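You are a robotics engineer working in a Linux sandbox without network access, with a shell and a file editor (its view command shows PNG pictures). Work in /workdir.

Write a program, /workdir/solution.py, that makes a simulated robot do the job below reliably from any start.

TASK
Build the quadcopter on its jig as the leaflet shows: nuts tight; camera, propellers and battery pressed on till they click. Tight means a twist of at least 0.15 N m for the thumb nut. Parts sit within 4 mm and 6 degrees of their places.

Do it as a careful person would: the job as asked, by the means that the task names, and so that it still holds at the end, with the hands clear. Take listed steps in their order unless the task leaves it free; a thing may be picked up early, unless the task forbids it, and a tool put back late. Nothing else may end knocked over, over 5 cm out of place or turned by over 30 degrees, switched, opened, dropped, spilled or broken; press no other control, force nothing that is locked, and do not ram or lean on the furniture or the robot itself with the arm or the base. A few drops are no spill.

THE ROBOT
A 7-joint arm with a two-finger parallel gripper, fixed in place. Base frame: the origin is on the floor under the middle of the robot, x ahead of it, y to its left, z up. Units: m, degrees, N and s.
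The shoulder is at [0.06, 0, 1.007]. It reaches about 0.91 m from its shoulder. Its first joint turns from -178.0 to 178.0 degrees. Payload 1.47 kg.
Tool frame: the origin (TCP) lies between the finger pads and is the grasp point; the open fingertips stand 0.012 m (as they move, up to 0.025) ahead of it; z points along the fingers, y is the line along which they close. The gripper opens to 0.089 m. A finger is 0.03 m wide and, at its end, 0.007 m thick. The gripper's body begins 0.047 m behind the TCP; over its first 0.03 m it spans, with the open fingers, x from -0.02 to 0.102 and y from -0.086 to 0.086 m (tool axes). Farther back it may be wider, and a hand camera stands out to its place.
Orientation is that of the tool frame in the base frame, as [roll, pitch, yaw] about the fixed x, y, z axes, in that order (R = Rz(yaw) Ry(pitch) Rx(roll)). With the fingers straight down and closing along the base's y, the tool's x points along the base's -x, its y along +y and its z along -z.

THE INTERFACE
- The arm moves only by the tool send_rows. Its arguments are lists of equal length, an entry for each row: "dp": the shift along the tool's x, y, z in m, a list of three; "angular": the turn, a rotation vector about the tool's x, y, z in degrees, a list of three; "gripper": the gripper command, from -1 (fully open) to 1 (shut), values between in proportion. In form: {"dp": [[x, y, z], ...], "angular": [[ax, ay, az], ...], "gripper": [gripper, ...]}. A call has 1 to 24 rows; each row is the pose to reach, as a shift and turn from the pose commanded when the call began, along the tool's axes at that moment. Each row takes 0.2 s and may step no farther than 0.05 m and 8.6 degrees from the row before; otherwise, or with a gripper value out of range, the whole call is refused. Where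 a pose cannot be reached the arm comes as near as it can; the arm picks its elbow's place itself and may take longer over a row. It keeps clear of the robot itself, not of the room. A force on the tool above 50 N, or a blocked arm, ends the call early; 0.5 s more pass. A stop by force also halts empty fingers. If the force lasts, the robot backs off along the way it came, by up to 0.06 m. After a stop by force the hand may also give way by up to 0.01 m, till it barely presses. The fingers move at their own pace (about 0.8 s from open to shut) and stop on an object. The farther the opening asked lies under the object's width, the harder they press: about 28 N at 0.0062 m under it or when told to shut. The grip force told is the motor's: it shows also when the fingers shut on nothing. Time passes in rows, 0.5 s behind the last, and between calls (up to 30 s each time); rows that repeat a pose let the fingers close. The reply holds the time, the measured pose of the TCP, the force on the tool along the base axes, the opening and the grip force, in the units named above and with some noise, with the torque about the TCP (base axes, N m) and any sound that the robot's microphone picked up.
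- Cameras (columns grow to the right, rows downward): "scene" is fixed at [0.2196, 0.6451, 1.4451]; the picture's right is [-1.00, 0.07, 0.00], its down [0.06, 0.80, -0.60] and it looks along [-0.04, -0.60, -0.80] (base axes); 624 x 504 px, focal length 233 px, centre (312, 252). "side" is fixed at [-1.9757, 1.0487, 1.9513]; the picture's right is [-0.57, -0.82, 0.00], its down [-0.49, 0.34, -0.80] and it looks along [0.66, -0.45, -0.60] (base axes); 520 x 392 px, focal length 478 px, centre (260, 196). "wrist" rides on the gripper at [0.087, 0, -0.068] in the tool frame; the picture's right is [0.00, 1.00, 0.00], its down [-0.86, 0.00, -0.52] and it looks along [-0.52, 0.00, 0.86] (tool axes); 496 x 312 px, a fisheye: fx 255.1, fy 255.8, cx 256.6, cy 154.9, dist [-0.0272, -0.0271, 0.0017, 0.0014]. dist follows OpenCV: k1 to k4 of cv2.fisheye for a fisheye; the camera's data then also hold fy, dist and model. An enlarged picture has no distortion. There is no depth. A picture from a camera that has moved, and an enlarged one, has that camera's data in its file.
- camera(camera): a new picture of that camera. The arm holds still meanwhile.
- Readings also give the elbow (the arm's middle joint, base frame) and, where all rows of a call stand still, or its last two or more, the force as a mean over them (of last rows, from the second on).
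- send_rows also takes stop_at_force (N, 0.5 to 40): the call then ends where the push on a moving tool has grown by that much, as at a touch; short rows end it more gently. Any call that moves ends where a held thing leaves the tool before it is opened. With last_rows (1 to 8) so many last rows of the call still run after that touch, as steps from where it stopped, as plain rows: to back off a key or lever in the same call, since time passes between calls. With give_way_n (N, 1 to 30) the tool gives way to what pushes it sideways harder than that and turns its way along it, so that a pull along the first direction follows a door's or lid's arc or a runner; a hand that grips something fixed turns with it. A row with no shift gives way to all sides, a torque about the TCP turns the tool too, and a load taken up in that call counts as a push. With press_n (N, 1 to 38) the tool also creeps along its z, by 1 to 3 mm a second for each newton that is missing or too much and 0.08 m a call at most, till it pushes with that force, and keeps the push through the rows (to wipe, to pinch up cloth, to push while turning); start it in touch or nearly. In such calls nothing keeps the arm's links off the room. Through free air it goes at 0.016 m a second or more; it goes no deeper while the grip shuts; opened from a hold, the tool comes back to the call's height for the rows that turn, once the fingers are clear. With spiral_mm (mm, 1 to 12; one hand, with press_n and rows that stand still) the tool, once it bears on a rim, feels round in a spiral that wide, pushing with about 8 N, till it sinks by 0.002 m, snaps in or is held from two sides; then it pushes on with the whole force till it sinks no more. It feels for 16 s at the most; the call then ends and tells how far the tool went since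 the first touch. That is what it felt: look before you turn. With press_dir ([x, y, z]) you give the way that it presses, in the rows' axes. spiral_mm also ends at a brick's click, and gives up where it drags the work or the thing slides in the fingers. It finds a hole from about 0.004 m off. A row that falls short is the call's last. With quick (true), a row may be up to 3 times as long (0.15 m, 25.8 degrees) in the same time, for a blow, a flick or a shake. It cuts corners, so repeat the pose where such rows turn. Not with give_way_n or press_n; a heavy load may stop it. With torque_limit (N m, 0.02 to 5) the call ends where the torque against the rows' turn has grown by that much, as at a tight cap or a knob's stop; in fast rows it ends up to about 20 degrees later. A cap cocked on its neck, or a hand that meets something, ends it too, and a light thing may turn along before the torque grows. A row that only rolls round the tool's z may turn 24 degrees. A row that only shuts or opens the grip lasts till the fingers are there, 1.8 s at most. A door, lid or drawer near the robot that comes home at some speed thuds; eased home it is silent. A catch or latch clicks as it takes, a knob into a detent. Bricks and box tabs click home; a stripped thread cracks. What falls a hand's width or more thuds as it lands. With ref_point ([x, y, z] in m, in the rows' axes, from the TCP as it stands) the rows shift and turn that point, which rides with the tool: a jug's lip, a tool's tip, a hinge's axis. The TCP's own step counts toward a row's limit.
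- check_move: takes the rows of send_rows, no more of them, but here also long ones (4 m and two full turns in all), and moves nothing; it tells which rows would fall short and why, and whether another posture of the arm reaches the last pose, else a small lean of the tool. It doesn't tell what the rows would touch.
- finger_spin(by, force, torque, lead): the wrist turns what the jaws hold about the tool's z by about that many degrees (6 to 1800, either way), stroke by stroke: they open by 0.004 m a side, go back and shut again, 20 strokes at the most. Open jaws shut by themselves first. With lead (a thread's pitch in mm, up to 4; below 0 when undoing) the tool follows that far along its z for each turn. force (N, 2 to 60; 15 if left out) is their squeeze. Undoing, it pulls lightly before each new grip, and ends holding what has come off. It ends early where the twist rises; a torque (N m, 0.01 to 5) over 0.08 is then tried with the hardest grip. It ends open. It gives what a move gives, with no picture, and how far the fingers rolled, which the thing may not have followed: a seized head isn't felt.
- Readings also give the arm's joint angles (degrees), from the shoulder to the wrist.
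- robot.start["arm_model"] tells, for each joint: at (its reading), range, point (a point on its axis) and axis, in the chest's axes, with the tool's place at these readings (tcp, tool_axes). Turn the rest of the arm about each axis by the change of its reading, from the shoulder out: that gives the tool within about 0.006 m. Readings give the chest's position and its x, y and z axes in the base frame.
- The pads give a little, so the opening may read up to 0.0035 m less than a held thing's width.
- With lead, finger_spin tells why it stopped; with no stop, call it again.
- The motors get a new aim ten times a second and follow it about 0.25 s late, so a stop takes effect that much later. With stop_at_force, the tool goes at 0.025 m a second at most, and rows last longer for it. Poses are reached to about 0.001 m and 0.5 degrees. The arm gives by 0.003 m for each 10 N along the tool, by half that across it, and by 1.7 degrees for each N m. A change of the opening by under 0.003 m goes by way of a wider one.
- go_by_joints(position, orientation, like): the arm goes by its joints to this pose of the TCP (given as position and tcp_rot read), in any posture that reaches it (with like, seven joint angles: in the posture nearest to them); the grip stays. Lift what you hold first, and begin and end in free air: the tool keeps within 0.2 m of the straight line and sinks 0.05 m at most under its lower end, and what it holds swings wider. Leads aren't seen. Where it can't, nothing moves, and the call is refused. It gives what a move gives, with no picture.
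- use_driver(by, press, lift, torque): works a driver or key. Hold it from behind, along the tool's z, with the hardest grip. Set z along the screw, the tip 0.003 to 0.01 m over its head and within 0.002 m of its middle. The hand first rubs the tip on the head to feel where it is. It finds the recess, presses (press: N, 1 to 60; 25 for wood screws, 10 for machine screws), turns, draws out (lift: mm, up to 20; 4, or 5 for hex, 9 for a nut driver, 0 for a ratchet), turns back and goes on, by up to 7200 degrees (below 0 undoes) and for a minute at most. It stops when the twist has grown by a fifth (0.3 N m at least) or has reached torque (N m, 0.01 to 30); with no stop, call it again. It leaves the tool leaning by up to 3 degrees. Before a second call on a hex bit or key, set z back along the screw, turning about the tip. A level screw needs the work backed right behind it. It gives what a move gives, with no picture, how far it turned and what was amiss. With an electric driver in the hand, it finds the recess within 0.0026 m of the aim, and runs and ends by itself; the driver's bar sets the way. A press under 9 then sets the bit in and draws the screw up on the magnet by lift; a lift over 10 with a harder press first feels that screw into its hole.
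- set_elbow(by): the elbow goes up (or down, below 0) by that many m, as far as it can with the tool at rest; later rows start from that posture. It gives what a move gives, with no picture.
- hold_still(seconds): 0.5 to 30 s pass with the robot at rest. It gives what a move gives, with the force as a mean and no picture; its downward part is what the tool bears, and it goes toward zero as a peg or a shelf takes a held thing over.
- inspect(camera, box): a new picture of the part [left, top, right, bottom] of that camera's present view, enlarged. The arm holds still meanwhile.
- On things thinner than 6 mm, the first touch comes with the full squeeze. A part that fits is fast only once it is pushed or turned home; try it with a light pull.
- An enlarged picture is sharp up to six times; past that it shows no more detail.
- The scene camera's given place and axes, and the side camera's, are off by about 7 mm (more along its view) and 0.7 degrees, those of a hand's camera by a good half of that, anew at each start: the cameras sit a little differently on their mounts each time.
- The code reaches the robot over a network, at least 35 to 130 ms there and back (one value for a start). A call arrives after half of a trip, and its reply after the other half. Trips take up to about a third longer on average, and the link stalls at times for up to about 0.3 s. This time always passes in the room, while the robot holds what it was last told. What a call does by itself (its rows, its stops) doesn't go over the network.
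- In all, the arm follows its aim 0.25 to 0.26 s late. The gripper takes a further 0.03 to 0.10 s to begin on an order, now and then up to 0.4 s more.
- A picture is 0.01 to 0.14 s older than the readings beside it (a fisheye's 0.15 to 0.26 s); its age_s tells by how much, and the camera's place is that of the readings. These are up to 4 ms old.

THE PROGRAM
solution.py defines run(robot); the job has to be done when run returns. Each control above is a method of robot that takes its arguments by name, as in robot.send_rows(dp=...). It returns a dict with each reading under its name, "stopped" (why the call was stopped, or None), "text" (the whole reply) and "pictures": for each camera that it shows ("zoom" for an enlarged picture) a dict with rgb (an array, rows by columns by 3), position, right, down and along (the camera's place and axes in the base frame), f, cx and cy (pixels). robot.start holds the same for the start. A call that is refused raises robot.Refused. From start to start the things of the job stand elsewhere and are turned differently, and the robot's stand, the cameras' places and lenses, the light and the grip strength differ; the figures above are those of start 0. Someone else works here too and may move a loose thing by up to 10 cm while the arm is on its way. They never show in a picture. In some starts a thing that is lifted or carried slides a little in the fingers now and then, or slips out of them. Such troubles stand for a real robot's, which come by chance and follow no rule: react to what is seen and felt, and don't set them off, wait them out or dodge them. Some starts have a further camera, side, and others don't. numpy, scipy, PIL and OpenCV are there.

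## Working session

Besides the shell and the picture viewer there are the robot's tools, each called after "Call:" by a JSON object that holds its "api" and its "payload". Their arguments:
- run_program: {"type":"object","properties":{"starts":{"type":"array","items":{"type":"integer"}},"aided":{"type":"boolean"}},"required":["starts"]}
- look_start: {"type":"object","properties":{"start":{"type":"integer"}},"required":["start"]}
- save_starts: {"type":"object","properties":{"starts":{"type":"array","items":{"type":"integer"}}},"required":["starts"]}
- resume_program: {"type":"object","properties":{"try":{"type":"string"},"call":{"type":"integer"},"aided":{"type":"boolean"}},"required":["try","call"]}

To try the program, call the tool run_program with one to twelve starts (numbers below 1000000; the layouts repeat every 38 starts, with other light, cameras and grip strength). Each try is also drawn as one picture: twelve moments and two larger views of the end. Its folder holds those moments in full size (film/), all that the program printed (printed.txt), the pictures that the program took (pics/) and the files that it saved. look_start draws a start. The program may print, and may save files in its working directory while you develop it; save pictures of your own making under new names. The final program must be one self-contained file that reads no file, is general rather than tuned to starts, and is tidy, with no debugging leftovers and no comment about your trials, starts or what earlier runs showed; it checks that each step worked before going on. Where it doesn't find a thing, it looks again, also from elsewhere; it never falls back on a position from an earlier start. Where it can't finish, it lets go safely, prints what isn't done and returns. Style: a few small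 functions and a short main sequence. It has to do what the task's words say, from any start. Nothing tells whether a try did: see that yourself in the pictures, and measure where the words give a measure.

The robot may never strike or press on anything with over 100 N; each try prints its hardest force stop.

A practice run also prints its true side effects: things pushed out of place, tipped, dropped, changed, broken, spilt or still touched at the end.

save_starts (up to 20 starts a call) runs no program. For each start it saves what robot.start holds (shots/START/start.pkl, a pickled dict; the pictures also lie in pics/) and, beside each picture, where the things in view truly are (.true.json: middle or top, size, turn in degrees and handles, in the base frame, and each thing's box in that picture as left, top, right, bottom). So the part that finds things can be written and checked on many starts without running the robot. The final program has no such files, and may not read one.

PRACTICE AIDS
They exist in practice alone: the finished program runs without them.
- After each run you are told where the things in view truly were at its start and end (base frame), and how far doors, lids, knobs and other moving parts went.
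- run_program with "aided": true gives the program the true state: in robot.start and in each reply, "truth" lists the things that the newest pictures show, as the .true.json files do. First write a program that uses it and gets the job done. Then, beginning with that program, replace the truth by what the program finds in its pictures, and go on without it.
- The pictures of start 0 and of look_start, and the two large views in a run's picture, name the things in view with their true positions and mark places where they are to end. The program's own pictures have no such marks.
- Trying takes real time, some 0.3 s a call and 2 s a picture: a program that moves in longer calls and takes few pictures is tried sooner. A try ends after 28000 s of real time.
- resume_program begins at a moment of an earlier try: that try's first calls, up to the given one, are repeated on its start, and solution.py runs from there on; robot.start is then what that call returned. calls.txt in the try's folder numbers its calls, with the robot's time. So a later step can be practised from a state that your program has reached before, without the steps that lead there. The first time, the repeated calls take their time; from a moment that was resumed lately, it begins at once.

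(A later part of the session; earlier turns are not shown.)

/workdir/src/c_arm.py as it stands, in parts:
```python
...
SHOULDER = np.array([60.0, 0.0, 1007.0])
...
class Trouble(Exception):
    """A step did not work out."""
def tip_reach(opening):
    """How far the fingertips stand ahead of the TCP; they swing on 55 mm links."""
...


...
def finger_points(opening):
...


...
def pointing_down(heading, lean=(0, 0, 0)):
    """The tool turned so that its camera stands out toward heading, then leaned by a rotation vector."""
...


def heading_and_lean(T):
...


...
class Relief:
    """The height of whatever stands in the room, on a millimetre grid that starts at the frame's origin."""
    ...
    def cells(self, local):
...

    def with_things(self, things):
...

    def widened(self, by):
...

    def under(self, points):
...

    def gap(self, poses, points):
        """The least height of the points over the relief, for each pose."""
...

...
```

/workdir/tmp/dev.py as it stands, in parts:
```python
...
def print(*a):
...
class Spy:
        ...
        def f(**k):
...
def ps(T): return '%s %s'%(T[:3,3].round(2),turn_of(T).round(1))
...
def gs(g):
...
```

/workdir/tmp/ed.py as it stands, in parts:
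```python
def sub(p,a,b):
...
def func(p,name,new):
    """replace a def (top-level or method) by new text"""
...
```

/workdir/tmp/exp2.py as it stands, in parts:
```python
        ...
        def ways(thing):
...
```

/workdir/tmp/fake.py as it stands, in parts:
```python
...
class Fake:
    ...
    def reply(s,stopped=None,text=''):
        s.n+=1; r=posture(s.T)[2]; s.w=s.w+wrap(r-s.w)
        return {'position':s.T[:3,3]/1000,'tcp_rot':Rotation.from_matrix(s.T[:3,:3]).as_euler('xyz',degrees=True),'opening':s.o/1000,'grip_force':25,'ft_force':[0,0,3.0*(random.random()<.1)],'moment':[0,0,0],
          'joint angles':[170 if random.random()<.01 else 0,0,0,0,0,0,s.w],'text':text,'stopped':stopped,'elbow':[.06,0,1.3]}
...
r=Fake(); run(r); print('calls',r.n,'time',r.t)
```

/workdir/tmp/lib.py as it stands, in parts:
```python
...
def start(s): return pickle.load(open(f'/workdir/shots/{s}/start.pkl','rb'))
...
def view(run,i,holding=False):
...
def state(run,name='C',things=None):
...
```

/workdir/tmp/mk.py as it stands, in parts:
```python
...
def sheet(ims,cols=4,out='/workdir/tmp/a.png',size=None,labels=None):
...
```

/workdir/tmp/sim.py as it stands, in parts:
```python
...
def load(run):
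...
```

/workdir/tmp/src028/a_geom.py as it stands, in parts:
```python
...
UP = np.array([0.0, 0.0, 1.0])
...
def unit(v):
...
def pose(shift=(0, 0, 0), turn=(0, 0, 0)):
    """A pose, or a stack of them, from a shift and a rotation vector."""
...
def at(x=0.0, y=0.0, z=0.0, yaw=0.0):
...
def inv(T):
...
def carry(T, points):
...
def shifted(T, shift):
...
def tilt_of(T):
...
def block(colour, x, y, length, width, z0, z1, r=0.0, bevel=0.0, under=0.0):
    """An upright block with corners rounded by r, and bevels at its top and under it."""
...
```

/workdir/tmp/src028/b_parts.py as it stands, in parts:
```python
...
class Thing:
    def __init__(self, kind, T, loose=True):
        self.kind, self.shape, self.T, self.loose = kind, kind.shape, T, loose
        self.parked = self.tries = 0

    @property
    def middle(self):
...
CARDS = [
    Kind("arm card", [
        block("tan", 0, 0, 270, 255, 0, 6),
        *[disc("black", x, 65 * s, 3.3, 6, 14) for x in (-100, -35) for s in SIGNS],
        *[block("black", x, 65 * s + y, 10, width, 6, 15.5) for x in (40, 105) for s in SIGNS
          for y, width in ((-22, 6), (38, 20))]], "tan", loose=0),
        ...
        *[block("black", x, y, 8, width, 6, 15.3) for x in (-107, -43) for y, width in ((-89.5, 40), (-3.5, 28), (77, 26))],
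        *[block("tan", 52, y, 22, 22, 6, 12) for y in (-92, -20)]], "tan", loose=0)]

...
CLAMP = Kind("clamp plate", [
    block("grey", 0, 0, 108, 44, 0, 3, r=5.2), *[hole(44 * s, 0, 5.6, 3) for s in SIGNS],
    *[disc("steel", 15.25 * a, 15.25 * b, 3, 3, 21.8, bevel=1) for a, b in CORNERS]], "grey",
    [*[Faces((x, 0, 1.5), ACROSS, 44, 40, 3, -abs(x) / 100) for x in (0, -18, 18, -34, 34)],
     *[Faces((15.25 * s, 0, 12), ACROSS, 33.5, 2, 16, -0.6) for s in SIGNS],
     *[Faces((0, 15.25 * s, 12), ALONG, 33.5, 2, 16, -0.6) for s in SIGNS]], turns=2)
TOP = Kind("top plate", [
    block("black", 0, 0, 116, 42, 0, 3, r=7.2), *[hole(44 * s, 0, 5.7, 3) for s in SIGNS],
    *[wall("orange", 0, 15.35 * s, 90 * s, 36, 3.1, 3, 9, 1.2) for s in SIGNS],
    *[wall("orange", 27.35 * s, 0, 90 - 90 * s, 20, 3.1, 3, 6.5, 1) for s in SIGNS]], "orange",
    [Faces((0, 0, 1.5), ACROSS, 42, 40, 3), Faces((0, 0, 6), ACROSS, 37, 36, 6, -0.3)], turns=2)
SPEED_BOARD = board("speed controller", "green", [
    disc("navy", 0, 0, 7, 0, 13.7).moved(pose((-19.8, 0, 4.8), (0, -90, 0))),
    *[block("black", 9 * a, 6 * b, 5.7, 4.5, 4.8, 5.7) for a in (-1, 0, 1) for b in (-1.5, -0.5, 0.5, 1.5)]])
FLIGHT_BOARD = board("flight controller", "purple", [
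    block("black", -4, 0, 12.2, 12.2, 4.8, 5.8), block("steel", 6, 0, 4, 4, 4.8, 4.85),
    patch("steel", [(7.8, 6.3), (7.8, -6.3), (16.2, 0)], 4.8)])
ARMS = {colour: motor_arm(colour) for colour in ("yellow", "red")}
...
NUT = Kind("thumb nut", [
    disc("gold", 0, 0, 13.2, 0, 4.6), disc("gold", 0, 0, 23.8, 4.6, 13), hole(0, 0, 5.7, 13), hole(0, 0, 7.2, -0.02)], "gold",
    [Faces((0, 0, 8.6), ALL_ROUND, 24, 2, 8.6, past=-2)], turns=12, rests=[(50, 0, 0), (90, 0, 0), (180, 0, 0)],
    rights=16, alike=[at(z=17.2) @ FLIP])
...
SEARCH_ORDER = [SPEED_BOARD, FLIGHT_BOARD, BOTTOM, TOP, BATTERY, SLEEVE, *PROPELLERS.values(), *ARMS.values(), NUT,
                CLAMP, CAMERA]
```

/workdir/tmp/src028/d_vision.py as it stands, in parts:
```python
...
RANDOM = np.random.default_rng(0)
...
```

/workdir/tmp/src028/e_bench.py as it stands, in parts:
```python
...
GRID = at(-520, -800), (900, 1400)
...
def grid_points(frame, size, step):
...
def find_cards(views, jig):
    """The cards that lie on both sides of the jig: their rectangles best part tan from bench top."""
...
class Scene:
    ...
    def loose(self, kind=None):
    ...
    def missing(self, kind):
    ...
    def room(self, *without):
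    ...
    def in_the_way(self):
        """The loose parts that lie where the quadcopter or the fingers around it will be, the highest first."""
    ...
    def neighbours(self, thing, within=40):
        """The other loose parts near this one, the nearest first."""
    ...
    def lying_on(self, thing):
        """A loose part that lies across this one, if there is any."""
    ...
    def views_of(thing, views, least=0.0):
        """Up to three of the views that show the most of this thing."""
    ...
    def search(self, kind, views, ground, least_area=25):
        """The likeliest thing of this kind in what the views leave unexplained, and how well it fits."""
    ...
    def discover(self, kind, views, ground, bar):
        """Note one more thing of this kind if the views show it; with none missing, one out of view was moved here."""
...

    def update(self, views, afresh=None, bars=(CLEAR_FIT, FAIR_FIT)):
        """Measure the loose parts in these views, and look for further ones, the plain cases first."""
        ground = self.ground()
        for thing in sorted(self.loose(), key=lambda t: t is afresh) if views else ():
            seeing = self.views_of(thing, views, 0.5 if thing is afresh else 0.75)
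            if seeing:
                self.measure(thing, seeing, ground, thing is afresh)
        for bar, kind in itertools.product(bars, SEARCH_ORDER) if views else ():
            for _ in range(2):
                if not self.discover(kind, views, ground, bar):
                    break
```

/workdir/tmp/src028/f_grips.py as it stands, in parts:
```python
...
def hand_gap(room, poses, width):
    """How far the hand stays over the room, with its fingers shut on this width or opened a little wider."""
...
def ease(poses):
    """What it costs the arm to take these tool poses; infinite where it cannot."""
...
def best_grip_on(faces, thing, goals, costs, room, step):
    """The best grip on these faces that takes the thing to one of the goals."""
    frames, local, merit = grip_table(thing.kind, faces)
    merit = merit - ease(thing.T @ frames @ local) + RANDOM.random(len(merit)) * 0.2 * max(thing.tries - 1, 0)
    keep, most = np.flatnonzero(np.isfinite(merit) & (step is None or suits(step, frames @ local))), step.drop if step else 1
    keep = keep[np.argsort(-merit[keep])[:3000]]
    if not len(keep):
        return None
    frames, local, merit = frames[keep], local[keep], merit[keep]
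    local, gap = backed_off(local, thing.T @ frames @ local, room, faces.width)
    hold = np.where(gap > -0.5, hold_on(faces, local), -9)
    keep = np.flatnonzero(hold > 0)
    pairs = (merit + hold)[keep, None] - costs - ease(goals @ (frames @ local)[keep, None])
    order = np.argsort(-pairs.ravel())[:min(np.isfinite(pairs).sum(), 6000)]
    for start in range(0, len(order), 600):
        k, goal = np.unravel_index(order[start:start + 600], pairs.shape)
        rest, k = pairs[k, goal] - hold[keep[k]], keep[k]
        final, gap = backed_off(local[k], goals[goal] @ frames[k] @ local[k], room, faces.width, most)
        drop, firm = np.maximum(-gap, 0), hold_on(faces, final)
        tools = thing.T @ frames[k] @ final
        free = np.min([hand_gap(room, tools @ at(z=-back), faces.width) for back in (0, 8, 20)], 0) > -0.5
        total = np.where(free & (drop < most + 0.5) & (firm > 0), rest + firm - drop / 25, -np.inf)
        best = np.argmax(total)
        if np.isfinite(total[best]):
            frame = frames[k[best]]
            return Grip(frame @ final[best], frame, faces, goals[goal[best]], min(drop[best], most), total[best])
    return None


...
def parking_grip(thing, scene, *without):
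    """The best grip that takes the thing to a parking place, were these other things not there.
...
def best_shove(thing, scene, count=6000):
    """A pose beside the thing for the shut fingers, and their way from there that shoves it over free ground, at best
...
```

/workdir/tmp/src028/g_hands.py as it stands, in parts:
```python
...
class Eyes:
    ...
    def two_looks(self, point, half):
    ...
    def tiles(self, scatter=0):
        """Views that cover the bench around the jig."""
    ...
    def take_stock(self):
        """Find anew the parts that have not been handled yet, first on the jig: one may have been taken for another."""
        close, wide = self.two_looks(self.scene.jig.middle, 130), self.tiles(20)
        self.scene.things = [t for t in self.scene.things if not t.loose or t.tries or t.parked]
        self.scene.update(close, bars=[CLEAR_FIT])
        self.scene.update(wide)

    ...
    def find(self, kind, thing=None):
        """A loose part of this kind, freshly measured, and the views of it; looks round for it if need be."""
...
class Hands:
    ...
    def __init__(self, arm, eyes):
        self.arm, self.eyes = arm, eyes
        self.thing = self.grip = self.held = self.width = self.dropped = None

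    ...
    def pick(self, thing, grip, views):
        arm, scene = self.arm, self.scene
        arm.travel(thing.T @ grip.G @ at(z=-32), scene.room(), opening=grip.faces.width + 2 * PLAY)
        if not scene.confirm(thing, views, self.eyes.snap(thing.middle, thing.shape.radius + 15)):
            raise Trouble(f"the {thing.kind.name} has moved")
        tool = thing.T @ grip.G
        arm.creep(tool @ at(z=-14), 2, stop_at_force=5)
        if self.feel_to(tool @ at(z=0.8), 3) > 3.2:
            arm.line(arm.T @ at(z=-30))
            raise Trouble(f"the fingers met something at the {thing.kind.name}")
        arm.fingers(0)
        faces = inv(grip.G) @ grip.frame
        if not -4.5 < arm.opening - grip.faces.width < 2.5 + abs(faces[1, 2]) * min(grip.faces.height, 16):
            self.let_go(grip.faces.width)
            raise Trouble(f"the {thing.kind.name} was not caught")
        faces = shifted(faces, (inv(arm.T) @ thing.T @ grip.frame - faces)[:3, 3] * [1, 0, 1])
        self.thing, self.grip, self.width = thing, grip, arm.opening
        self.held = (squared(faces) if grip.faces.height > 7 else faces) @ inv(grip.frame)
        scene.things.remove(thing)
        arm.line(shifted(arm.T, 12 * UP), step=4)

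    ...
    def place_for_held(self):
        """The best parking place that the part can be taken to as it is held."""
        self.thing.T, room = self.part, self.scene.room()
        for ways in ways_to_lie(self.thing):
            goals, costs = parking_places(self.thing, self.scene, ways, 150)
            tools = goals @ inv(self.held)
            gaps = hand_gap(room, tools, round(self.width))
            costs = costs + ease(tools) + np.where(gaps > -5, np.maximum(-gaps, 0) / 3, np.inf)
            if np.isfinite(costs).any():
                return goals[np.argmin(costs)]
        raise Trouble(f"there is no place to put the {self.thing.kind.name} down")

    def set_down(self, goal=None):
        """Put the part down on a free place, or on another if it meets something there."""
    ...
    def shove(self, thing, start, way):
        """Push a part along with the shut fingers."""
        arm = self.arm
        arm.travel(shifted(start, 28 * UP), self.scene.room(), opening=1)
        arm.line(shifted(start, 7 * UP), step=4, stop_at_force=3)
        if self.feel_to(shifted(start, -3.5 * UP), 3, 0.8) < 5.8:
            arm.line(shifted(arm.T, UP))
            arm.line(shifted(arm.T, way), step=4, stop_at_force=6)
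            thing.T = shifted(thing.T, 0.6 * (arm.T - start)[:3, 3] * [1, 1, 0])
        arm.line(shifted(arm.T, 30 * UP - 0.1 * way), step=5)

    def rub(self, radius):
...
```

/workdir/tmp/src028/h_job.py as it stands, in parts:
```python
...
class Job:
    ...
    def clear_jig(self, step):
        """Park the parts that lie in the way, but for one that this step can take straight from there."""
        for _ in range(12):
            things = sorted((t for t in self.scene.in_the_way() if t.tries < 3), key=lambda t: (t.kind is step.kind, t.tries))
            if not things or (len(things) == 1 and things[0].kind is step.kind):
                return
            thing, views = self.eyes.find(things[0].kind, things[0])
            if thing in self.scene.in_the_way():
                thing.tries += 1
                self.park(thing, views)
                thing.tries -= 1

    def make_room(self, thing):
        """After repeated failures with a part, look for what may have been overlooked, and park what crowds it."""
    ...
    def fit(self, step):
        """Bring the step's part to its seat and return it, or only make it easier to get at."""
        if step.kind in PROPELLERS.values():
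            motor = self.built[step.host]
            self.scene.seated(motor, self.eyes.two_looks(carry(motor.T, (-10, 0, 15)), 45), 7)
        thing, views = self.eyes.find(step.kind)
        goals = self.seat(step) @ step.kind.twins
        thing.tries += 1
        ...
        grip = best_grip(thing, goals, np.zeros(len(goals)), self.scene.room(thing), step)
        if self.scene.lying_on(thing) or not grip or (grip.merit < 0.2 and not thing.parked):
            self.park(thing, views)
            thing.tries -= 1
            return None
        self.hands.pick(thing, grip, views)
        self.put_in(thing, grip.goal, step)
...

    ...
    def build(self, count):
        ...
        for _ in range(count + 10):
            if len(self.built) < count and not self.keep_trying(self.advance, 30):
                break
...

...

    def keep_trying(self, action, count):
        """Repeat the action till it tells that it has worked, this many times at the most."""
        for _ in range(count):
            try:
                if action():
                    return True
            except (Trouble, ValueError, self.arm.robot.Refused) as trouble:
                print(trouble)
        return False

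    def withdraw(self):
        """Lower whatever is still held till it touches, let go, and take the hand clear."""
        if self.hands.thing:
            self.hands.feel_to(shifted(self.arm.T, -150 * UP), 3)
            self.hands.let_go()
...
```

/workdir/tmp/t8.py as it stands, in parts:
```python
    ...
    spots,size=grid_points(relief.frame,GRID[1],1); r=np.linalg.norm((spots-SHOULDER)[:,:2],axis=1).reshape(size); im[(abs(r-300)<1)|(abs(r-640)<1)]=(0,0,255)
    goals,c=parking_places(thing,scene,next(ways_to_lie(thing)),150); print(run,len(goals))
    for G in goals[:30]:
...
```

View /workdir/tmp/a.png

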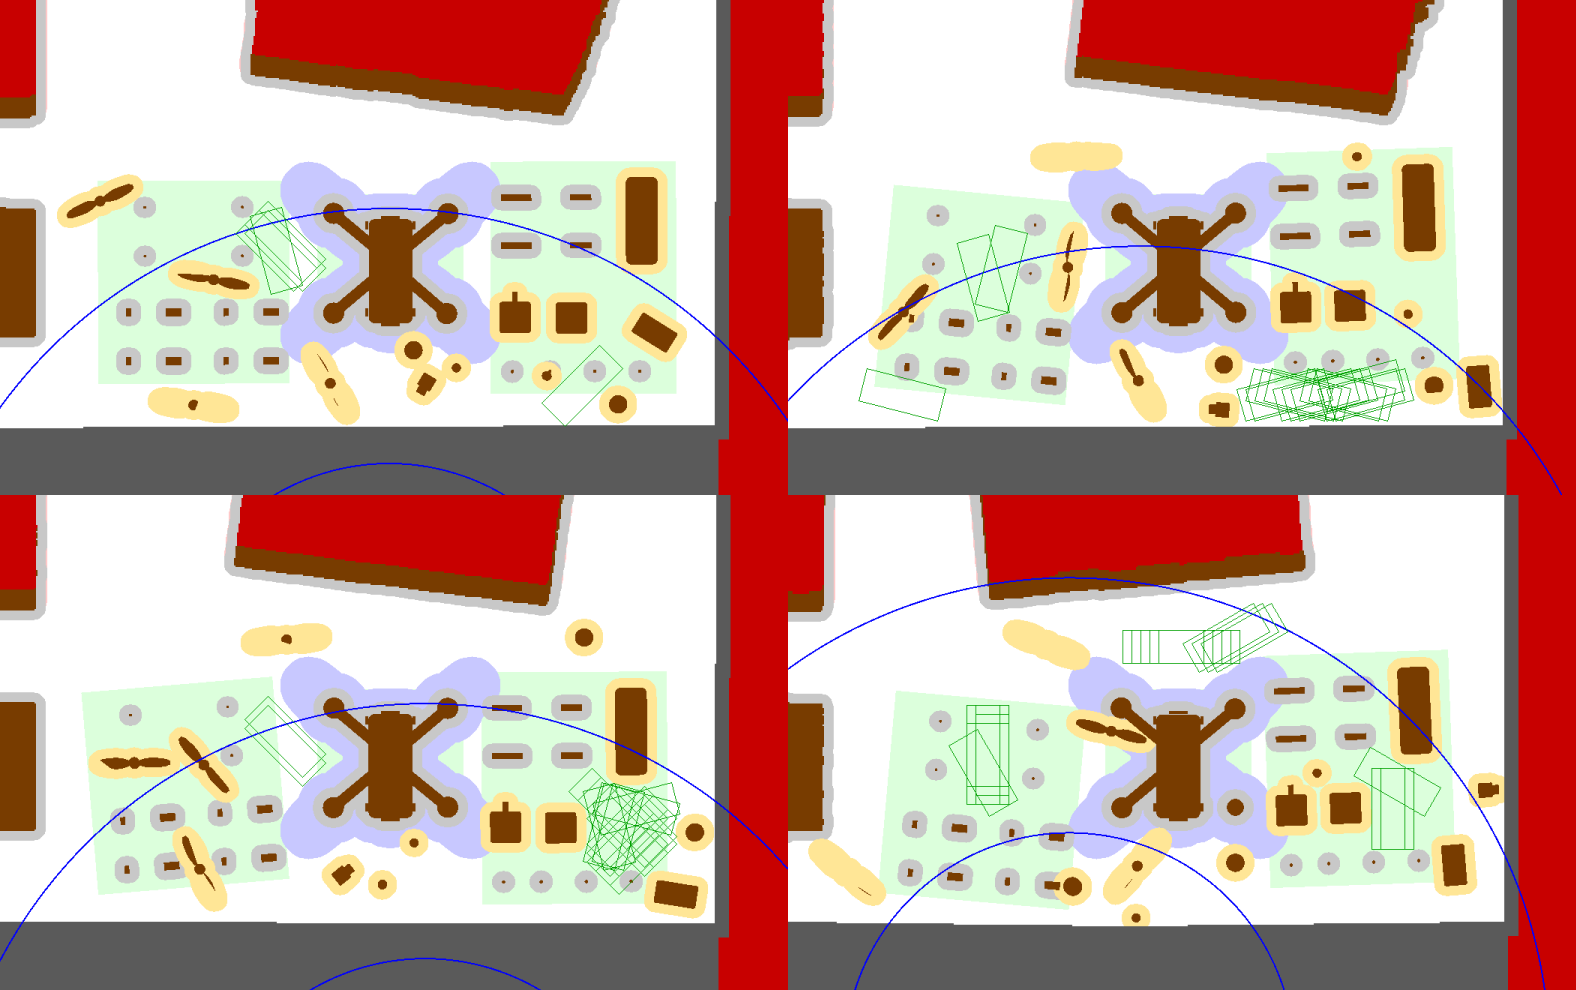

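```bash
cd /workdir/tmp; grep -n "skin" ../src/a_geom.py; python - <<'EOF'
from ed import *
sub('b_parts','*[block("tan", 52, y, 22, 22, 6, 12) for y','*[block("tan", 52, y, 21, 21, 6, 15.3) for y')
sub('b_parts','''        self.parked = self.tries = 0
''','''        self.parked = self.tries = 0
        self.misses = []  # the frames of the faces that the fingers have failed to take it by, where it lies
''')
sub('f_grips','''    merit = merit - ease(thing.T @ frames @ local) + RANDOM.random(len(merit)) * 0.2 * max(thing.tries - 1, 0)
''','''    missed = sum((np.abs(frames[:, :3, 1] @ M[:3, 1]) > 0.85) * (math.dist(faces.middle, M[:3, 3]) < 12)
                 for M in inv(thing.T) @ np.reshape(thing.misses, (-1, 4, 4)))
    merit = merit - ease(thing.T @ frames @ local) - missed ** 2 / 2 + RANDOM.random(len(merit)) * 0.2 * max(thing.tries - 1, 0)
''')
func('f_grips','parking_places','''
def footprint(thing, way):
    """Points all over the ground that the thing covers when it lies this way."""
    rim = carry(way, thing.shape.skin) * [1, 1, 0]
    points = np.vstack([rim * share for share in (1, 0.7, 0.4, 0.1)])
    return points[np.unique(np.round(points / (2 + thing.shape.radius / 10)), axis=0, return_index=True)[1]]


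def parking_places(thing, scene, ways, count=24):
    """Poses for the thing to lie in these ways, and what each costs: the least on free, level places within easy reach,
    more where it is cramped, and the most on top of the cards' pins and blocks."""
    relief, others = scene.relief(thing), scene.bare.with_things([t for t in scene.loose() if t is not thing])
    near, high, low = relief.widened(6), relief.widened(13), Relief(relief.frame, cv2.erode(relief.heights, np.ones((11, 11))))
    taken = Relief(relief.frame, others.widened(10).heights + scene.no_parking.heights + scene.clear.widened(25).heights
                   + (high.heights > 16.5) + (low.heights < -1))
    tops = Relief(relief.frame, np.where(near.heights > 8.5, near.heights, relief.heights))
    spots, _ = grid_points(relief.frame, GRID[1], 12)
    reach = np.linalg.norm((spots - SHOULDER)[:, :2], axis=1)
    spots = spots[(reach > 300) & (reach < 720) & (np.abs(carry(inv(scene.jig.T), spots)[:, 1]) < 380)
                  & (taken.under(spots) < scene.table + 0.5)]
    poses = (pose(spots)[:, None] @ pose(turn=np.outer(np.arange(0, 360, 30), UP))).reshape(-1, 4, 4)
    points = carry(poses, footprint(thing, ways[0]))
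    free = taken.under(points).max(1) < scene.table + 0.5
    poses, points = poses[free], points[free]
    poses[:, 2, 3], tilt = tops.under(points).max(1), tilt_of(ways[0])
    spots, beside = poses[:, :3, 3], high.under(points).max(1)
    reach = np.linalg.norm((spots - SHOULDER)[:, :2], axis=1)
    costs = (np.abs(np.linalg.norm(spots - thing.middle, axis=1) - 150 * (thing.parked > 1)) / 1000
             + RANDOM.random(len(poses)) * 0.1 + np.maximum(scene.table + 125 - scene.elbow_room.under(spots), 0) / 70
             + np.maximum(scene.table + 85 + min(tilt, 75) - scene.inland.under(spots), 0) / 60
             + np.abs(reach - 470 + tilt / 3) * (1 + tilt / 45) / 1000 + np.maximum(reach - 630, 0) / 50
             + 0.3 * (relief.widened(24).under(points).max(1) > spots[:, 2] + 7)
             + (beside - low.under(points).min(1) > 1) + 0.3 * (beside > scene.table + 8.5) + (spots[:, 2] > scene.table + 8.5))
    best = np.argsort(costs)[:count]
    return (poses[best, None] @ ways).reshape(-1, 4, 4), (costs[best, None] + tilt_of(ways) / 35).ravel()
''')
sub('e_bench','''    def update(self, views, afresh=None''','''    def unmask(self, views, ground):
        """From above, a yellow motor looks like a nut: while such an arm is missing, try it in the place of each loose nut."""
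        for nut in self.loose(NUT):
            seeing = self.views_of(nut, views, 0.75)
            if seeing and self.missing(ARMS["yellow"]):
                self.things.remove(nut)
                arm, fit = self.search(ARMS["yellow"], seeing, ground)
                self.things.append(arm if fit > 0.68 and math.dist(carry(arm.T, 14 * UP)[:2], nut.middle[:2]) < 12 else nut)

    def update(self, views, afresh=None''')
sub('e_bench','''        for bar, kind in itertools.product(bars, SEARCH_ORDER) if views else ():
            for _ in range(2):
                if not self.discover(kind, views, ground, bar):
                    break
''','''        for bar in bars if views else ():
            for kind in SEARCH_ORDER:
                if self.discover(kind, views, ground, bar):
                    self.discover(kind, views, ground, bar)
            self.unmask(views, ground)
''')
sub('g_hands','''        """Find anew the parts that have not been handled yet, first on the jig: one may have been taken for another."""
        close, wide = self.two_looks(self.scene.jig.middle, 130), self.tiles(20)
        self.scene.things = [t for t in self.scene.things if not t.loose or t.tries or t.parked]
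''','''        """Find anew the cards, which may have shifted, and the parts that have not been handled yet, first on the jig:
        one may have been taken for another."""
        close, wide = self.two_looks(self.scene.jig.middle, 130), self.tiles(20)
        cards = find_cards(wide, self.scene.jig.T)
        self.scene.things = [t for t in self.scene.things if (not t.loose or t.tries or t.parked)
                             and t.kind not in [card.kind for card in cards]] + cards
''')
sub('g_hands','''        tool = thing.T @ grip.G
        arm.creep''','''        tool = thing.T @ grip.G
        thing.misses.append(thing.T @ grip.frame)
        arm.creep''')
sub('g_hands','''        self.thing, self.grip, self.width = thing, grip, arm.opening
''','''        self.thing, self.grip, self.width, self.picked_at, thing.misses = thing, grip, arm.opening, arm.T, []
''')
sub('g_hands','self.held = self.width = self.dropped = None','self.held = self.width = self.picked_at = self.dropped = None')
sub('g_hands','''        """The best parking place that the part can be taken to as it is held."""''','''        """The best parking place that the part can be taken to as it is held, or else the place that it came from."""''')
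sub('g_hands','''        raise Trouble(f"there is no place to put the {self.thing.kind.name} down")
''','''        back = self.picked_at @ self.held
        return shifted(back, max(-room.near.gap(back, self.thing.shape.skin), 0) * UP)
''')
sub('g_hands','''            thing.T = shifted(thing.T, 0.6 * (arm.T - start)[:3, 3] * [1, 1, 0])
''','''            thing.T = shifted(thing.T, 0.6 * (arm.T - start)[:3, 3] * [1, 1, 0])
        thing.misses = thing.misses[-2:]
''')
func('h_job','park','''
    def park(self, thing, views, waiting=()):
        """Stand a loose part on a free place, or first one that keeps the fingers from it. If they cannot take it, or keep
        missing it, shove it. Tell whether any of that could be done."""
        def park_first(others):
            return any(self.park(*self.eyes.find(other.kind, other), (*waiting, thing))
                       for other in others if other and other not in waiting and len(waiting) < 3)

        scene = self.scene
        if park_first([scene.lying_on(thing)]):
            return True
        grip = parking_grip(thing, scene)
        if not grip and park_first(other for other in scene.neighbours(thing) if parking_grip(thing, scene, other)):
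            return True
        shove = best_shove(thing, scene) if not grip or len(thing.misses) > 2 else None
        if shove:
            self.hands.shove(thing, *shove)
        elif grip:
            self.hands.pick(thing, grip, views)
            self.hands.set_down(grip.goal)
        return bool(shove or grip) or park_first(scene.neighbours(thing, 70)[:2])

    def move_aside(self, thing, views):
        """Park a part; only a failure counts as a try at it."""
        thing.tries += 1
        if not self.park(thing, views):
            raise Trouble(f"the fingers cannot get at the {thing.kind.name}")
        thing.tries -= 1
''')
sub('h_job','''                thing.tries += 1
                self.park(thing, views)
                thing.tries -= 1
''','''                self.move_aside(thing, views)
''')
sub('h_job','''        thing.tries += 1
        if thing.tries % 3 == 0:
            return self.make_room(thing)
''','''        if thing.tries % 3 == 2:
            thing.tries += 1
            return self.make_room(thing)
''')
sub('h_job','''        if self.scene.lying_on(thing) or not grip or (grip.merit < 0.2 and not thing.parked):
            self.park(thing, views)
            thing.tries -= 1
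            return None
''','''        if self.scene.lying_on(thing) or not grip or (grip.merit < 0.2 and not thing.parked) or len(thing.misses) > 1:
            return self.move_aside(thing, views)
        thing.tries += 1
''')
sub('f_grips','0.2 * max(thing.tries - 1, 0)','0.2 * thing.tries')
EOF
sed -n '/def park/,/def check_seat/p' ../src/h_job.py; grep -n "things\[0\]" ../src/*.py lib.py
```

```text
182:        self.skin = self.points[few]
    def park(self, thing, views, waiting=()):
        """Stand a loose part on a free place, or first one that keeps the fingers from it. If they cannot take it, or keep
        missing it, shove it. Tell whether any of that could be done."""
        def park_first(others):
            return any(self.park(*self.eyes.find(other.kind, other), (*waiting, thing))
                       for other in others if other and other not in waiting and len(waiting) < 3)

        scene = self.scene
        if park_first([scene.lying_on(thing)]):
            return True
        grip = parking_grip(thing, scene)
        if not grip and park_first(other for other in scene.neighbours(thing) if parking_grip(thing, scene, other)):
            return True
        shove = best_shove(thing, scene) if not grip or len(thing.misses) > 2 else None
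        if shove:
            self.hands.shove(thing, *shove)
        elif grip:
            self.hands.pick(thing, grip, views)
            self.hands.set_down(grip.goal)
        return bool(shove or grip) or park_first(scene.neighbours(thing, 70)[:2])

    def move_aside(self, thing, views):
        """Park a part; only a failure counts as a try at it."""
        thing.tries += 1
        if not self.park(thing, views):
            raise Trouble(f"the fingers cannot get at the {thing.kind.name}")
        thing.tries -= 1

    def clear_jig(self, step):
        """Park the parts that lie in the way, but for one that this step can take straight from there."""
        for _ in range(12):
            things = sorted((t for t in self.scene.in_the_way() if t.tries < 3), key=lambda t: (t.kind is step.kind, t.tries))
            if not things or (len(things) == 1 and things[0].kind is step.kind):
                return
            thing, views = self.eyes.find(things[0].kind, things[0])
            if thing in self.scene.in_the_way():
                self.move_aside(thing, views)

    def make_room(self, thing):
        """After repeated failures with a part, look for what may have been overlooked, and park what crowds it."""
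        self.eyes.take_stock()
        for other in self.scene.neighbours(thing, 25)[:1]:
            self.park(*self.eyes.find(other.kind, other))

    def check_seat(self, thing, goal):
../src/h_job.py:58:            if not things or (len(things) == 1 and things[0].kind is step.kind):
../src/h_job.py:60:            thing, views = self.eyes.find(things[0].kind, things[0])
lib.py:31:    sc.jig=sc.things[0]; sc.table=sc.jig.T[2,3]-8; sc.backdrop=Relief(st['frame'],st['heights'].astype(np.float32)); sc.clear=Relief(st['frame'],st['clear'].astype(np.float32)); sc.bare=Relief(st['frame'],0*sc.clear.heights); sc.elbow_room=Relief(st['frame'],cv2.distanceTransform(np.uint8(sc.backdrop.heights<120),cv2.DIST_L2,5)); sc.inland=Relief(st['frame'],cv2.distanceTransform(np.uint8(sc.backdrop.heights>-100),cv2.DIST_L2,5)); sc.st=st; sc.reserve()
```

```bash
cd /workdir/tmp; python - <<'EOF'
from ed import *
sub('f_grips','0.2 * thing.tries','0.2 * max(thing.tries - 1, 0)')
sub('f_grips','''    merit = merit - ease(thing.T @ frames @ local) - missed ** 2 / 2 + RANDOM.random(len(merit)) * 0.2 * max(thing.tries - 1, 0)
''','''    merit = merit - ease(thing.T @ frames @ local) - missed ** 2 / 2 + RANDOM.random(len(merit)) * max(thing.tries - 1, 0) / 5
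''')
sub('h_job','''        """Park a part; only a failure counts as a try at it."""
        thing.tries += 1
''','''        """Park a part; if that works, it does not count as a try at it."""
''')
sub('h_job','''            if thing in self.scene.in_the_way():
                self.move_aside''','''            if thing in self.scene.in_the_way():
                thing.tries += 1
                self.move_aside''')
sub('h_job','''        if thing.tries % 3 == 2:
            thing.tries += 1
''','''        thing.tries += 1
        if thing.tries % 3 == 0:
''')
sub('h_job','''            return self.move_aside(thing, views)
        thing.tries += 1
''','''            return self.move_aside(thing, views)
''')
func('h_job','keep_trying','''
    def keep_trying(self, action, count):
        """Repeat the action till it tells that it has worked, this many times or for half an hour at the most."""
        deadline = self.arm.reply["time_s"] + 1800
        for _ in range(count):
            try:
                if action():
                    return True
            except (Trouble, ValueError, self.arm.robot.Refused) as trouble:
                print(trouble)
            if self.arm.reply["time_s"] > deadline:
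                break
        return False
''')
EOF
sed -i "s/return {'position':s.T/return {'time_s':s.t,'position':s.T/" fake.py
python -c "
import pickle;d=pickle.load(open('/workdir/shots/0/start.pkl','rb'));print(d['time_s'])"
cat > t9.py <<'EOF'
from t1 import *
sc=state('029_start31','05')
def jf(p): return carry(inv(sc.jig.T),p).round()
top=sc.loose(TOP)[0]; cl=sc.loose(CLAMP)[0]; card=[t for t in sc.things if t.kind is CARDS[1]][0]
M=at(800,234,0,2.7)@at(-812,-223)
for t in [top,card,*sc.loose(FLIGHT_BOARD),*sc.loose(SPEED_BOARD)]: t.T=M@t.T
cl.T=at(880,217,sc.table,144)
def tm(label,f):
    t0=time.time(); r=f(); print(label,r if not isinstance(r,Grip) else gs(r)+str(jf(r.goal[:3,3])),'%.1fs'%(time.time()-t0))
tm('grip',lambda:parking_grip(cl,sc)); print([o.kind.name for o in sc.neighbours(cl)],[o.kind.name for o in sc.neighbours(cl,70)])
tm('grip wo top',lambda:parking_grip(cl,sc,top)); tm('top',lambda:parking_grip(top,sc))
sh=lambda:(lambda s:s and (s[1].round(),heading_and_lean(s[0])))(best_shove(cl,sc))
for k in range(3): tm('shove',sh)
sc.things.remove(top)
for k in range(3): tm('shove wo top',sh)
# cards from tiles alone
for run,ids in (('029_start31',range(94,109)),('029_start36',range(71,86))):
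    s2=state(run,'C'); vs=[view(run,i) for i in ids]; t0=time.time(); cs=find_cards(vs,s2.jig.T)
    for c in cs: print(run,c.kind.name,ps(inv([t for t in s2.things if t.kind is c.kind][0].T)@c.T),time.time()-t0)
# unmask
s2=state('029_start36','C'); s2.things=[t for t in s2.things if not t.loose]; vs=[view('029_start36',i) for i in [3]+list(range(15,30))]
s2.update(vs); print([(t.kind.name,carry(inv(s2.jig.T),t.middle).round()) for t in s2.loose() if t.kind in (NUT,ARMS['yellow'])],[k.name for k in SEARCH_ORDER if s2.missing(k)])
EOF
python t9.py
```

```text
0.0
grip w34 m-3.67 drop0.0 pitch-45 roll12 tip[ 5.4 -0.4 19.9][   8. -248.   -3.] 0.6s
['top plate'] ['top plate']
grip wo top w34 m-3.72 drop0.0 pitch-45 roll12 tip[ 5.4 -0.4 19.9][   8. -248.   -3.] 0.4s
top w37 m-1.19 drop0.0 pitch20 roll0 tip[-1.2  0.   9.2][  44. -236.   -3.] 0.4s
shove None 0.1s
shove None 0.1s
shove None 0.1s
shove wo top None 0.1s
shove wo top None 0.1s
shove wo top None 0.1s
029_start31 arm card [ 0.   -0.79  0.06] [ 0.  -0.  -0.1] 1.3015711307525635
029_start31 plate card [0.04 0.28 0.03] [ 0. -0.  0.] 1.301731824874878
029_start36 arm card [-1.42  0.49 -1.59] [-0.  -0.  -0.1] 1.282202959060669
029_start36 plate card [ 0.03 -0.01 -0.5 ] [ 0.  -0.   0.1] 1.2823891639709473
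[('yellow motor arm', array([-132., -289.,    6.])), ('thumb nut', array([208., 258.,  -2.])), ('thumb nut', array([30., 48.,  6.])), ('yellow motor arm', array([ 202., -165.,   14.]))] []
```

```bash
cd /workdir/tmp; cat > t10.py <<'EOF'
exec(open('t9.py').read().split("tm('grip'")[0])
import collections
def why(thing,scene,count=6000,length=66,ontop=False):
    C=collections.Counter()
    room, crowded, tips = scene.room(thing), scene.room(), finger_points(0)
    ways = pose(turn=np.outer(RANDOM.uniform(0, 360, count), UP))[:, :3, 0]
    aims = thing.middle + (thing.skin - thing.middle)[RANDOM.integers(len(thing.skin), size=count)] * RANDOM.random((count, 1))
    starts = aims - ways * RANDOM.uniform(18, 70, (count, 1))
    tools = pointing_down(RANDOM.uniform(0, 360, count), RANDOM.uniform(0, 56, (count, 1)) * unit(np.cross(starts - SHOULDER, UP)))
    tools = shifted(tools, starts - tools[:, :3, 2] * tip_reach(0))
    costs = (ease(tools) + ease(shifted(tools, length * ways)) + np.abs(np.cross(aims - thing.middle, ways)[:, 2]) / 15
             + np.abs(np.linalg.norm((thing.middle + 50 * ways - SHOULDER)[:, :2], axis=1) - 470) / 50)
    C['reach']=np.isinf(costs).sum(); ok=[]
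    for k in np.argsort(costs)[:np.isfinite(costs).sum()]:
        steps = np.outer(range(0, length+1, 11), ways[k])
        if room.near.gap(pose(steps[2:]) @ thing.T, thing.shape.skin).min() < -2.5: C['blocked']+=1; continue
        if scene.clear.under(thing.middle + steps[-1]) > scene.table + 1: C['clear']+=1; continue
        path = pose(steps) @ tools[k]
        low=room.near.gap(path, tips).min()
        if ontop: low=min(low,crowded.near.gap(path[0],tips))
        path = shifted(path, (1.2 - low) * UP)
        if not crowded.near.gap(path[2], tips) < -1.2: C['nocontact']+=1
        elif not hand_gap(crowded, path[0], 0) > -1: C['start']+=1
        elif not hand_gap(room, path, 0).min() > -1: C['hand']+=1
        elif not np.isfinite(ease(path)).all(): C['ease']+=1
        else: C['ok']+=1; ok.append((ways[k][:2].round(2),round(costs[k],1)))
    print(length,ontop,dict(C),ok[:3])
for l,o in ((66,0),(66,1),(33,0),(33,1)): why(cl,sc,6000,l,o)
sc.things.remove(top)
for l,o in ((66,0),(66,1),(33,0),(33,1)): why(cl,sc,6000,l,o)
r=sc.relief(); c=r.cells(carry(r.into,cl.middle)); h=r.heights[c[0]-200:c[0]+200,c[1]-200:c[1]+200]; sheet([cv2.applyColorMap(np.clip(h*5+60,0,255).astype(np.uint8),cv2.COLORMAP_JET)[...,::-1]],1,size=600)
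print(carry(r.into,SHOULDER)-carry(r.into,cl.middle))
EOF
python t10.py
```

```text
66 0 {'reach': np.int64(5001), 'blocked': 999} []
66 1 {'reach': np.int64(4973), 'blocked': 1027} []
33 0 {'reach': np.int64(4495), 'blocked': 1505} []
33 1 {'reach': np.int64(4557), 'blocked': 1443} []
66 0 {'reach': np.int64(5016), 'blocked': 984} []
66 1 {'reach': np.int64(5017), 'blocked': 983} []
33 0 {'reach': np.int64(4476), 'blocked': 1524} []
33 1 {'reach': np.int64(4514), 'blocked': 1486} []
[ 735.24 -422.97  255.87]
```

View /workdir/tmp/a.png

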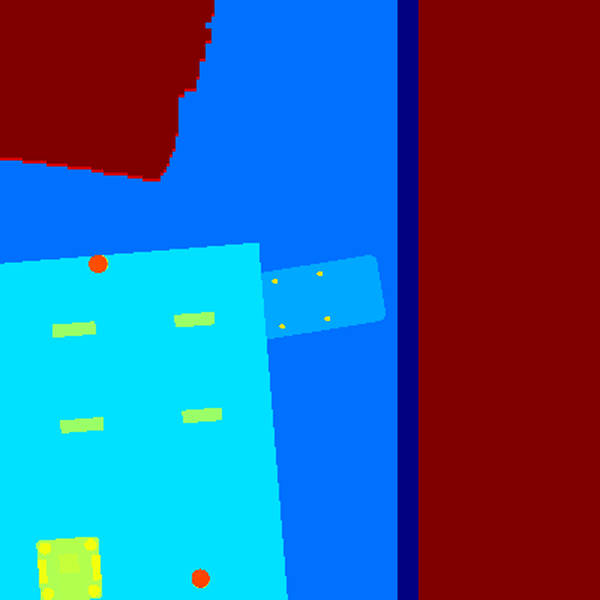

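```bash
cd /workdir; ls; ls src tmp | head -100; wc -l src/*.py; cat tmp/t9.py; echo ------; cat tmp/t10.py
```

```text
__pycache__
build.py
pics
runs
shots
solution.py
src
start0
tmp
src:
a_geom.py
b_parts.py
c_arm.py
d_vision.py
e_bench.py
f_grips.py
g_hands.py
h_job.py

tmp:
a.png
b.png
base.py
bat.py
before.txt
c.png
cal.pkl
cal_old.pkl
chir.py
chir2.py
collect.py
dev.py
e1.py
e2.py
e22.py
e22b.py
e3.py
e4.py
e5.py
ed.py
ends.py
exp.py
exp2.py
fa.txt
fake.py
far.py
fb.txt
final_028.py
fitm.py
h.py
held.py
held2.py
held3.py
ins.py
j.npy
j2.png
j3.png
j5.png
jig0.pkl
jig0b.pkl
leaf.png
lg
lib.py
m0.png
m1.png
m1.py
m2.png
m2.py
m3.png
m3.py
m4.png
m4.py
map.py
meas.py
mk.py
mont.py
o0.txt
o1.txt
ortho.py
patches.py
pf.py
plates.pkl
pr.py
prop.py
ps.txt
rc.py
rt.py
rt2.py
rt3.py
s1.txt
s2.txt
scene0.pkl
scene1.pkl
sh.py
sim.py
src017
src018
src021
src022
src023
src024
src026
src028
st.py
stitch.py
t1.py
t10.py
t11.py
t12.py
   218 src/a_geom.py
   175 src/b_parts.py
   305 src/c_arm.py
   267 src/d_vision.py
   333 src/e_bench.py
   202 src/f_grips.py
   431 src/g_hands.py
   190 src/h_job.py
  2121 total
from t1 import *
sc=state('029_start31','05')
def jf(p): return carry(inv(sc.jig.T),p).round()
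top=sc.loose(TOP)[0]; cl=sc.loose(CLAMP)[0]; card=[t for t in sc.things if t.kind is CARDS[1]][0]
M=at(800,234,0,2.7)@at(-812,-223)
for t in [top,card,*sc.loose(FLIGHT_BOARD),*sc.loose(SPEED_BOARD)]: t.T=M@t.T
cl.T=at(880,217,sc.table,144)
def tm(label,f):
    t0=time.time(); r=f(); print(label,r if not isinstance(r,Grip) else gs(r)+str(jf(r.goal[:3,3])),'%.1fs'%(time.time()-t0))
tm('grip',lambda:parking_grip(cl,sc)); print([o.kind.name for o in sc.neighbours(cl)],[o.kind.name for o in sc.neighbours(cl,70)])
tm('grip wo top',lambda:parking_grip(cl,sc,top)); tm('top',lambda:parking_grip(top,sc))
sh=lambda:(lambda s:s and (s[1].round(),heading_and_lean(s[0])))(best_shove(cl,sc))
for k in range(3): tm('shove',sh)
sc.things.remove(top)
for k in range(3): tm('shove wo top',sh)
# cards from tiles alone
for run,ids in (('029_start31',range(94,109)),('029_start36',range(71,86))):
    s2=state(run,'C'); vs=[view(run,i) for i in ids]; t0=time.time(); cs=find_cards(vs,s2.jig.T)
    for c in cs: print(run,c.kind.name,ps(inv([t for t in s2.things if t.kind is c.kind][0].T)@c.T),time.time()-t0)
# unmask
s2=state('029_start36','C'); s2.things=[t for t in s2.things if not t.loose]; vs=[view('029_start36',i) for i in [3]+list(range(15,30))]
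s2.update(vs); print([(t.kind.name,carry(inv(s2.jig.T),t.middle).round()) for t in s2.loose() if t.kind in (NUT,ARMS['yellow'])],[k.name for k in SEARCH_ORDER if s2.missing(k)])
------
exec(open('t9.py').read().split("tm('grip'")[0])
import collections
def why(thing,scene,count=6000,length=66,ontop=False):
    C=collections.Counter()
    room, crowded, tips = scene.room(thing), scene.room(), finger_points(0)
    ways = pose(turn=np.outer(RANDOM.uniform(0, 360, count), UP))[:, :3, 0]
    aims = thing.middle + (thing.skin - thing.middle)[RANDOM.integers(len(thing.skin), size=count)] * RANDOM.random((count, 1))
    starts = aims - ways * RANDOM.uniform(18, 70, (count, 1))
    tools = pointing_down(RANDOM.uniform(0, 360, count), RANDOM.uniform(0, 56, (count, 1)) * unit(np.cross(starts - SHOULDER, UP)))
    tools = shifted(tools, starts - tools[:, :3, 2] * tip_reach(0))
    costs = (ease(tools) + ease(shifted(tools, length * ways)) + np.abs(np.cross(aims - thing.middle, ways)[:, 2]) / 15
             + np.abs(np.linalg.norm((thing.middle + 50 * ways - SHOULDER)[:, :2], axis=1) - 470) / 50)
    C['reach']=np.isinf(costs).sum(); ok=[]
    for k in np.argsort(costs)[:np.isfinite(costs).sum()]:
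        steps = np.outer(range(0, length+1, 11), ways[k])
        if room.near.gap(pose(steps[2:]) @ thing.T, thing.shape.skin).min() < -2.5: C['blocked']+=1; continue
        if scene.clear.under(thing.middle + steps[-1]) > scene.table + 1: C['clear']+=1; continue
        path = pose(steps) @ tools[k]
        low=room.near.gap(path, tips).min()
        if ontop: low=min(low,crowded.near.gap(path[0],tips))
        path = shifted(path, (1.2 - low) * UP)
        if not crowded.near.gap(path[2], tips) < -1.2: C['nocontact']+=1
        elif not hand_gap(crowded, path[0], 0) > -1: C['start']+=1
        elif not hand_gap(room, path, 0).min() > -1: C['hand']+=1
        elif not np.isfinite(ease(path)).all(): C['ease']+=1
        else: C['ok']+=1; ok.append((ways[k][:2].round(2),round(costs[k],1)))
    print(length,ontop,dict(C),ok[:3])
for l,o in ((66,0),(66,1),(33,0),(33,1)): why(cl,sc,6000,l,o)
sc.things.remove(top)
for l,o in ((66,0),(66,1),(33,0),(33,1)): why(cl,sc,6000,l,o)
r=sc.relief(); c=r.cells(carry(r.into,cl.middle)); h=r.heights[c[0]-200:c[0]+200,c[1]-200:c[1]+200]; sheet([cv2.applyColorMap(np.clip(h*5+60,0,255).astype(np.uint8),cv2.COLORMAP_JET)[...,::-1]],1,size=600)
print(carry(r.into,SHOULDER)-carry(r.into,cl.middle))
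```

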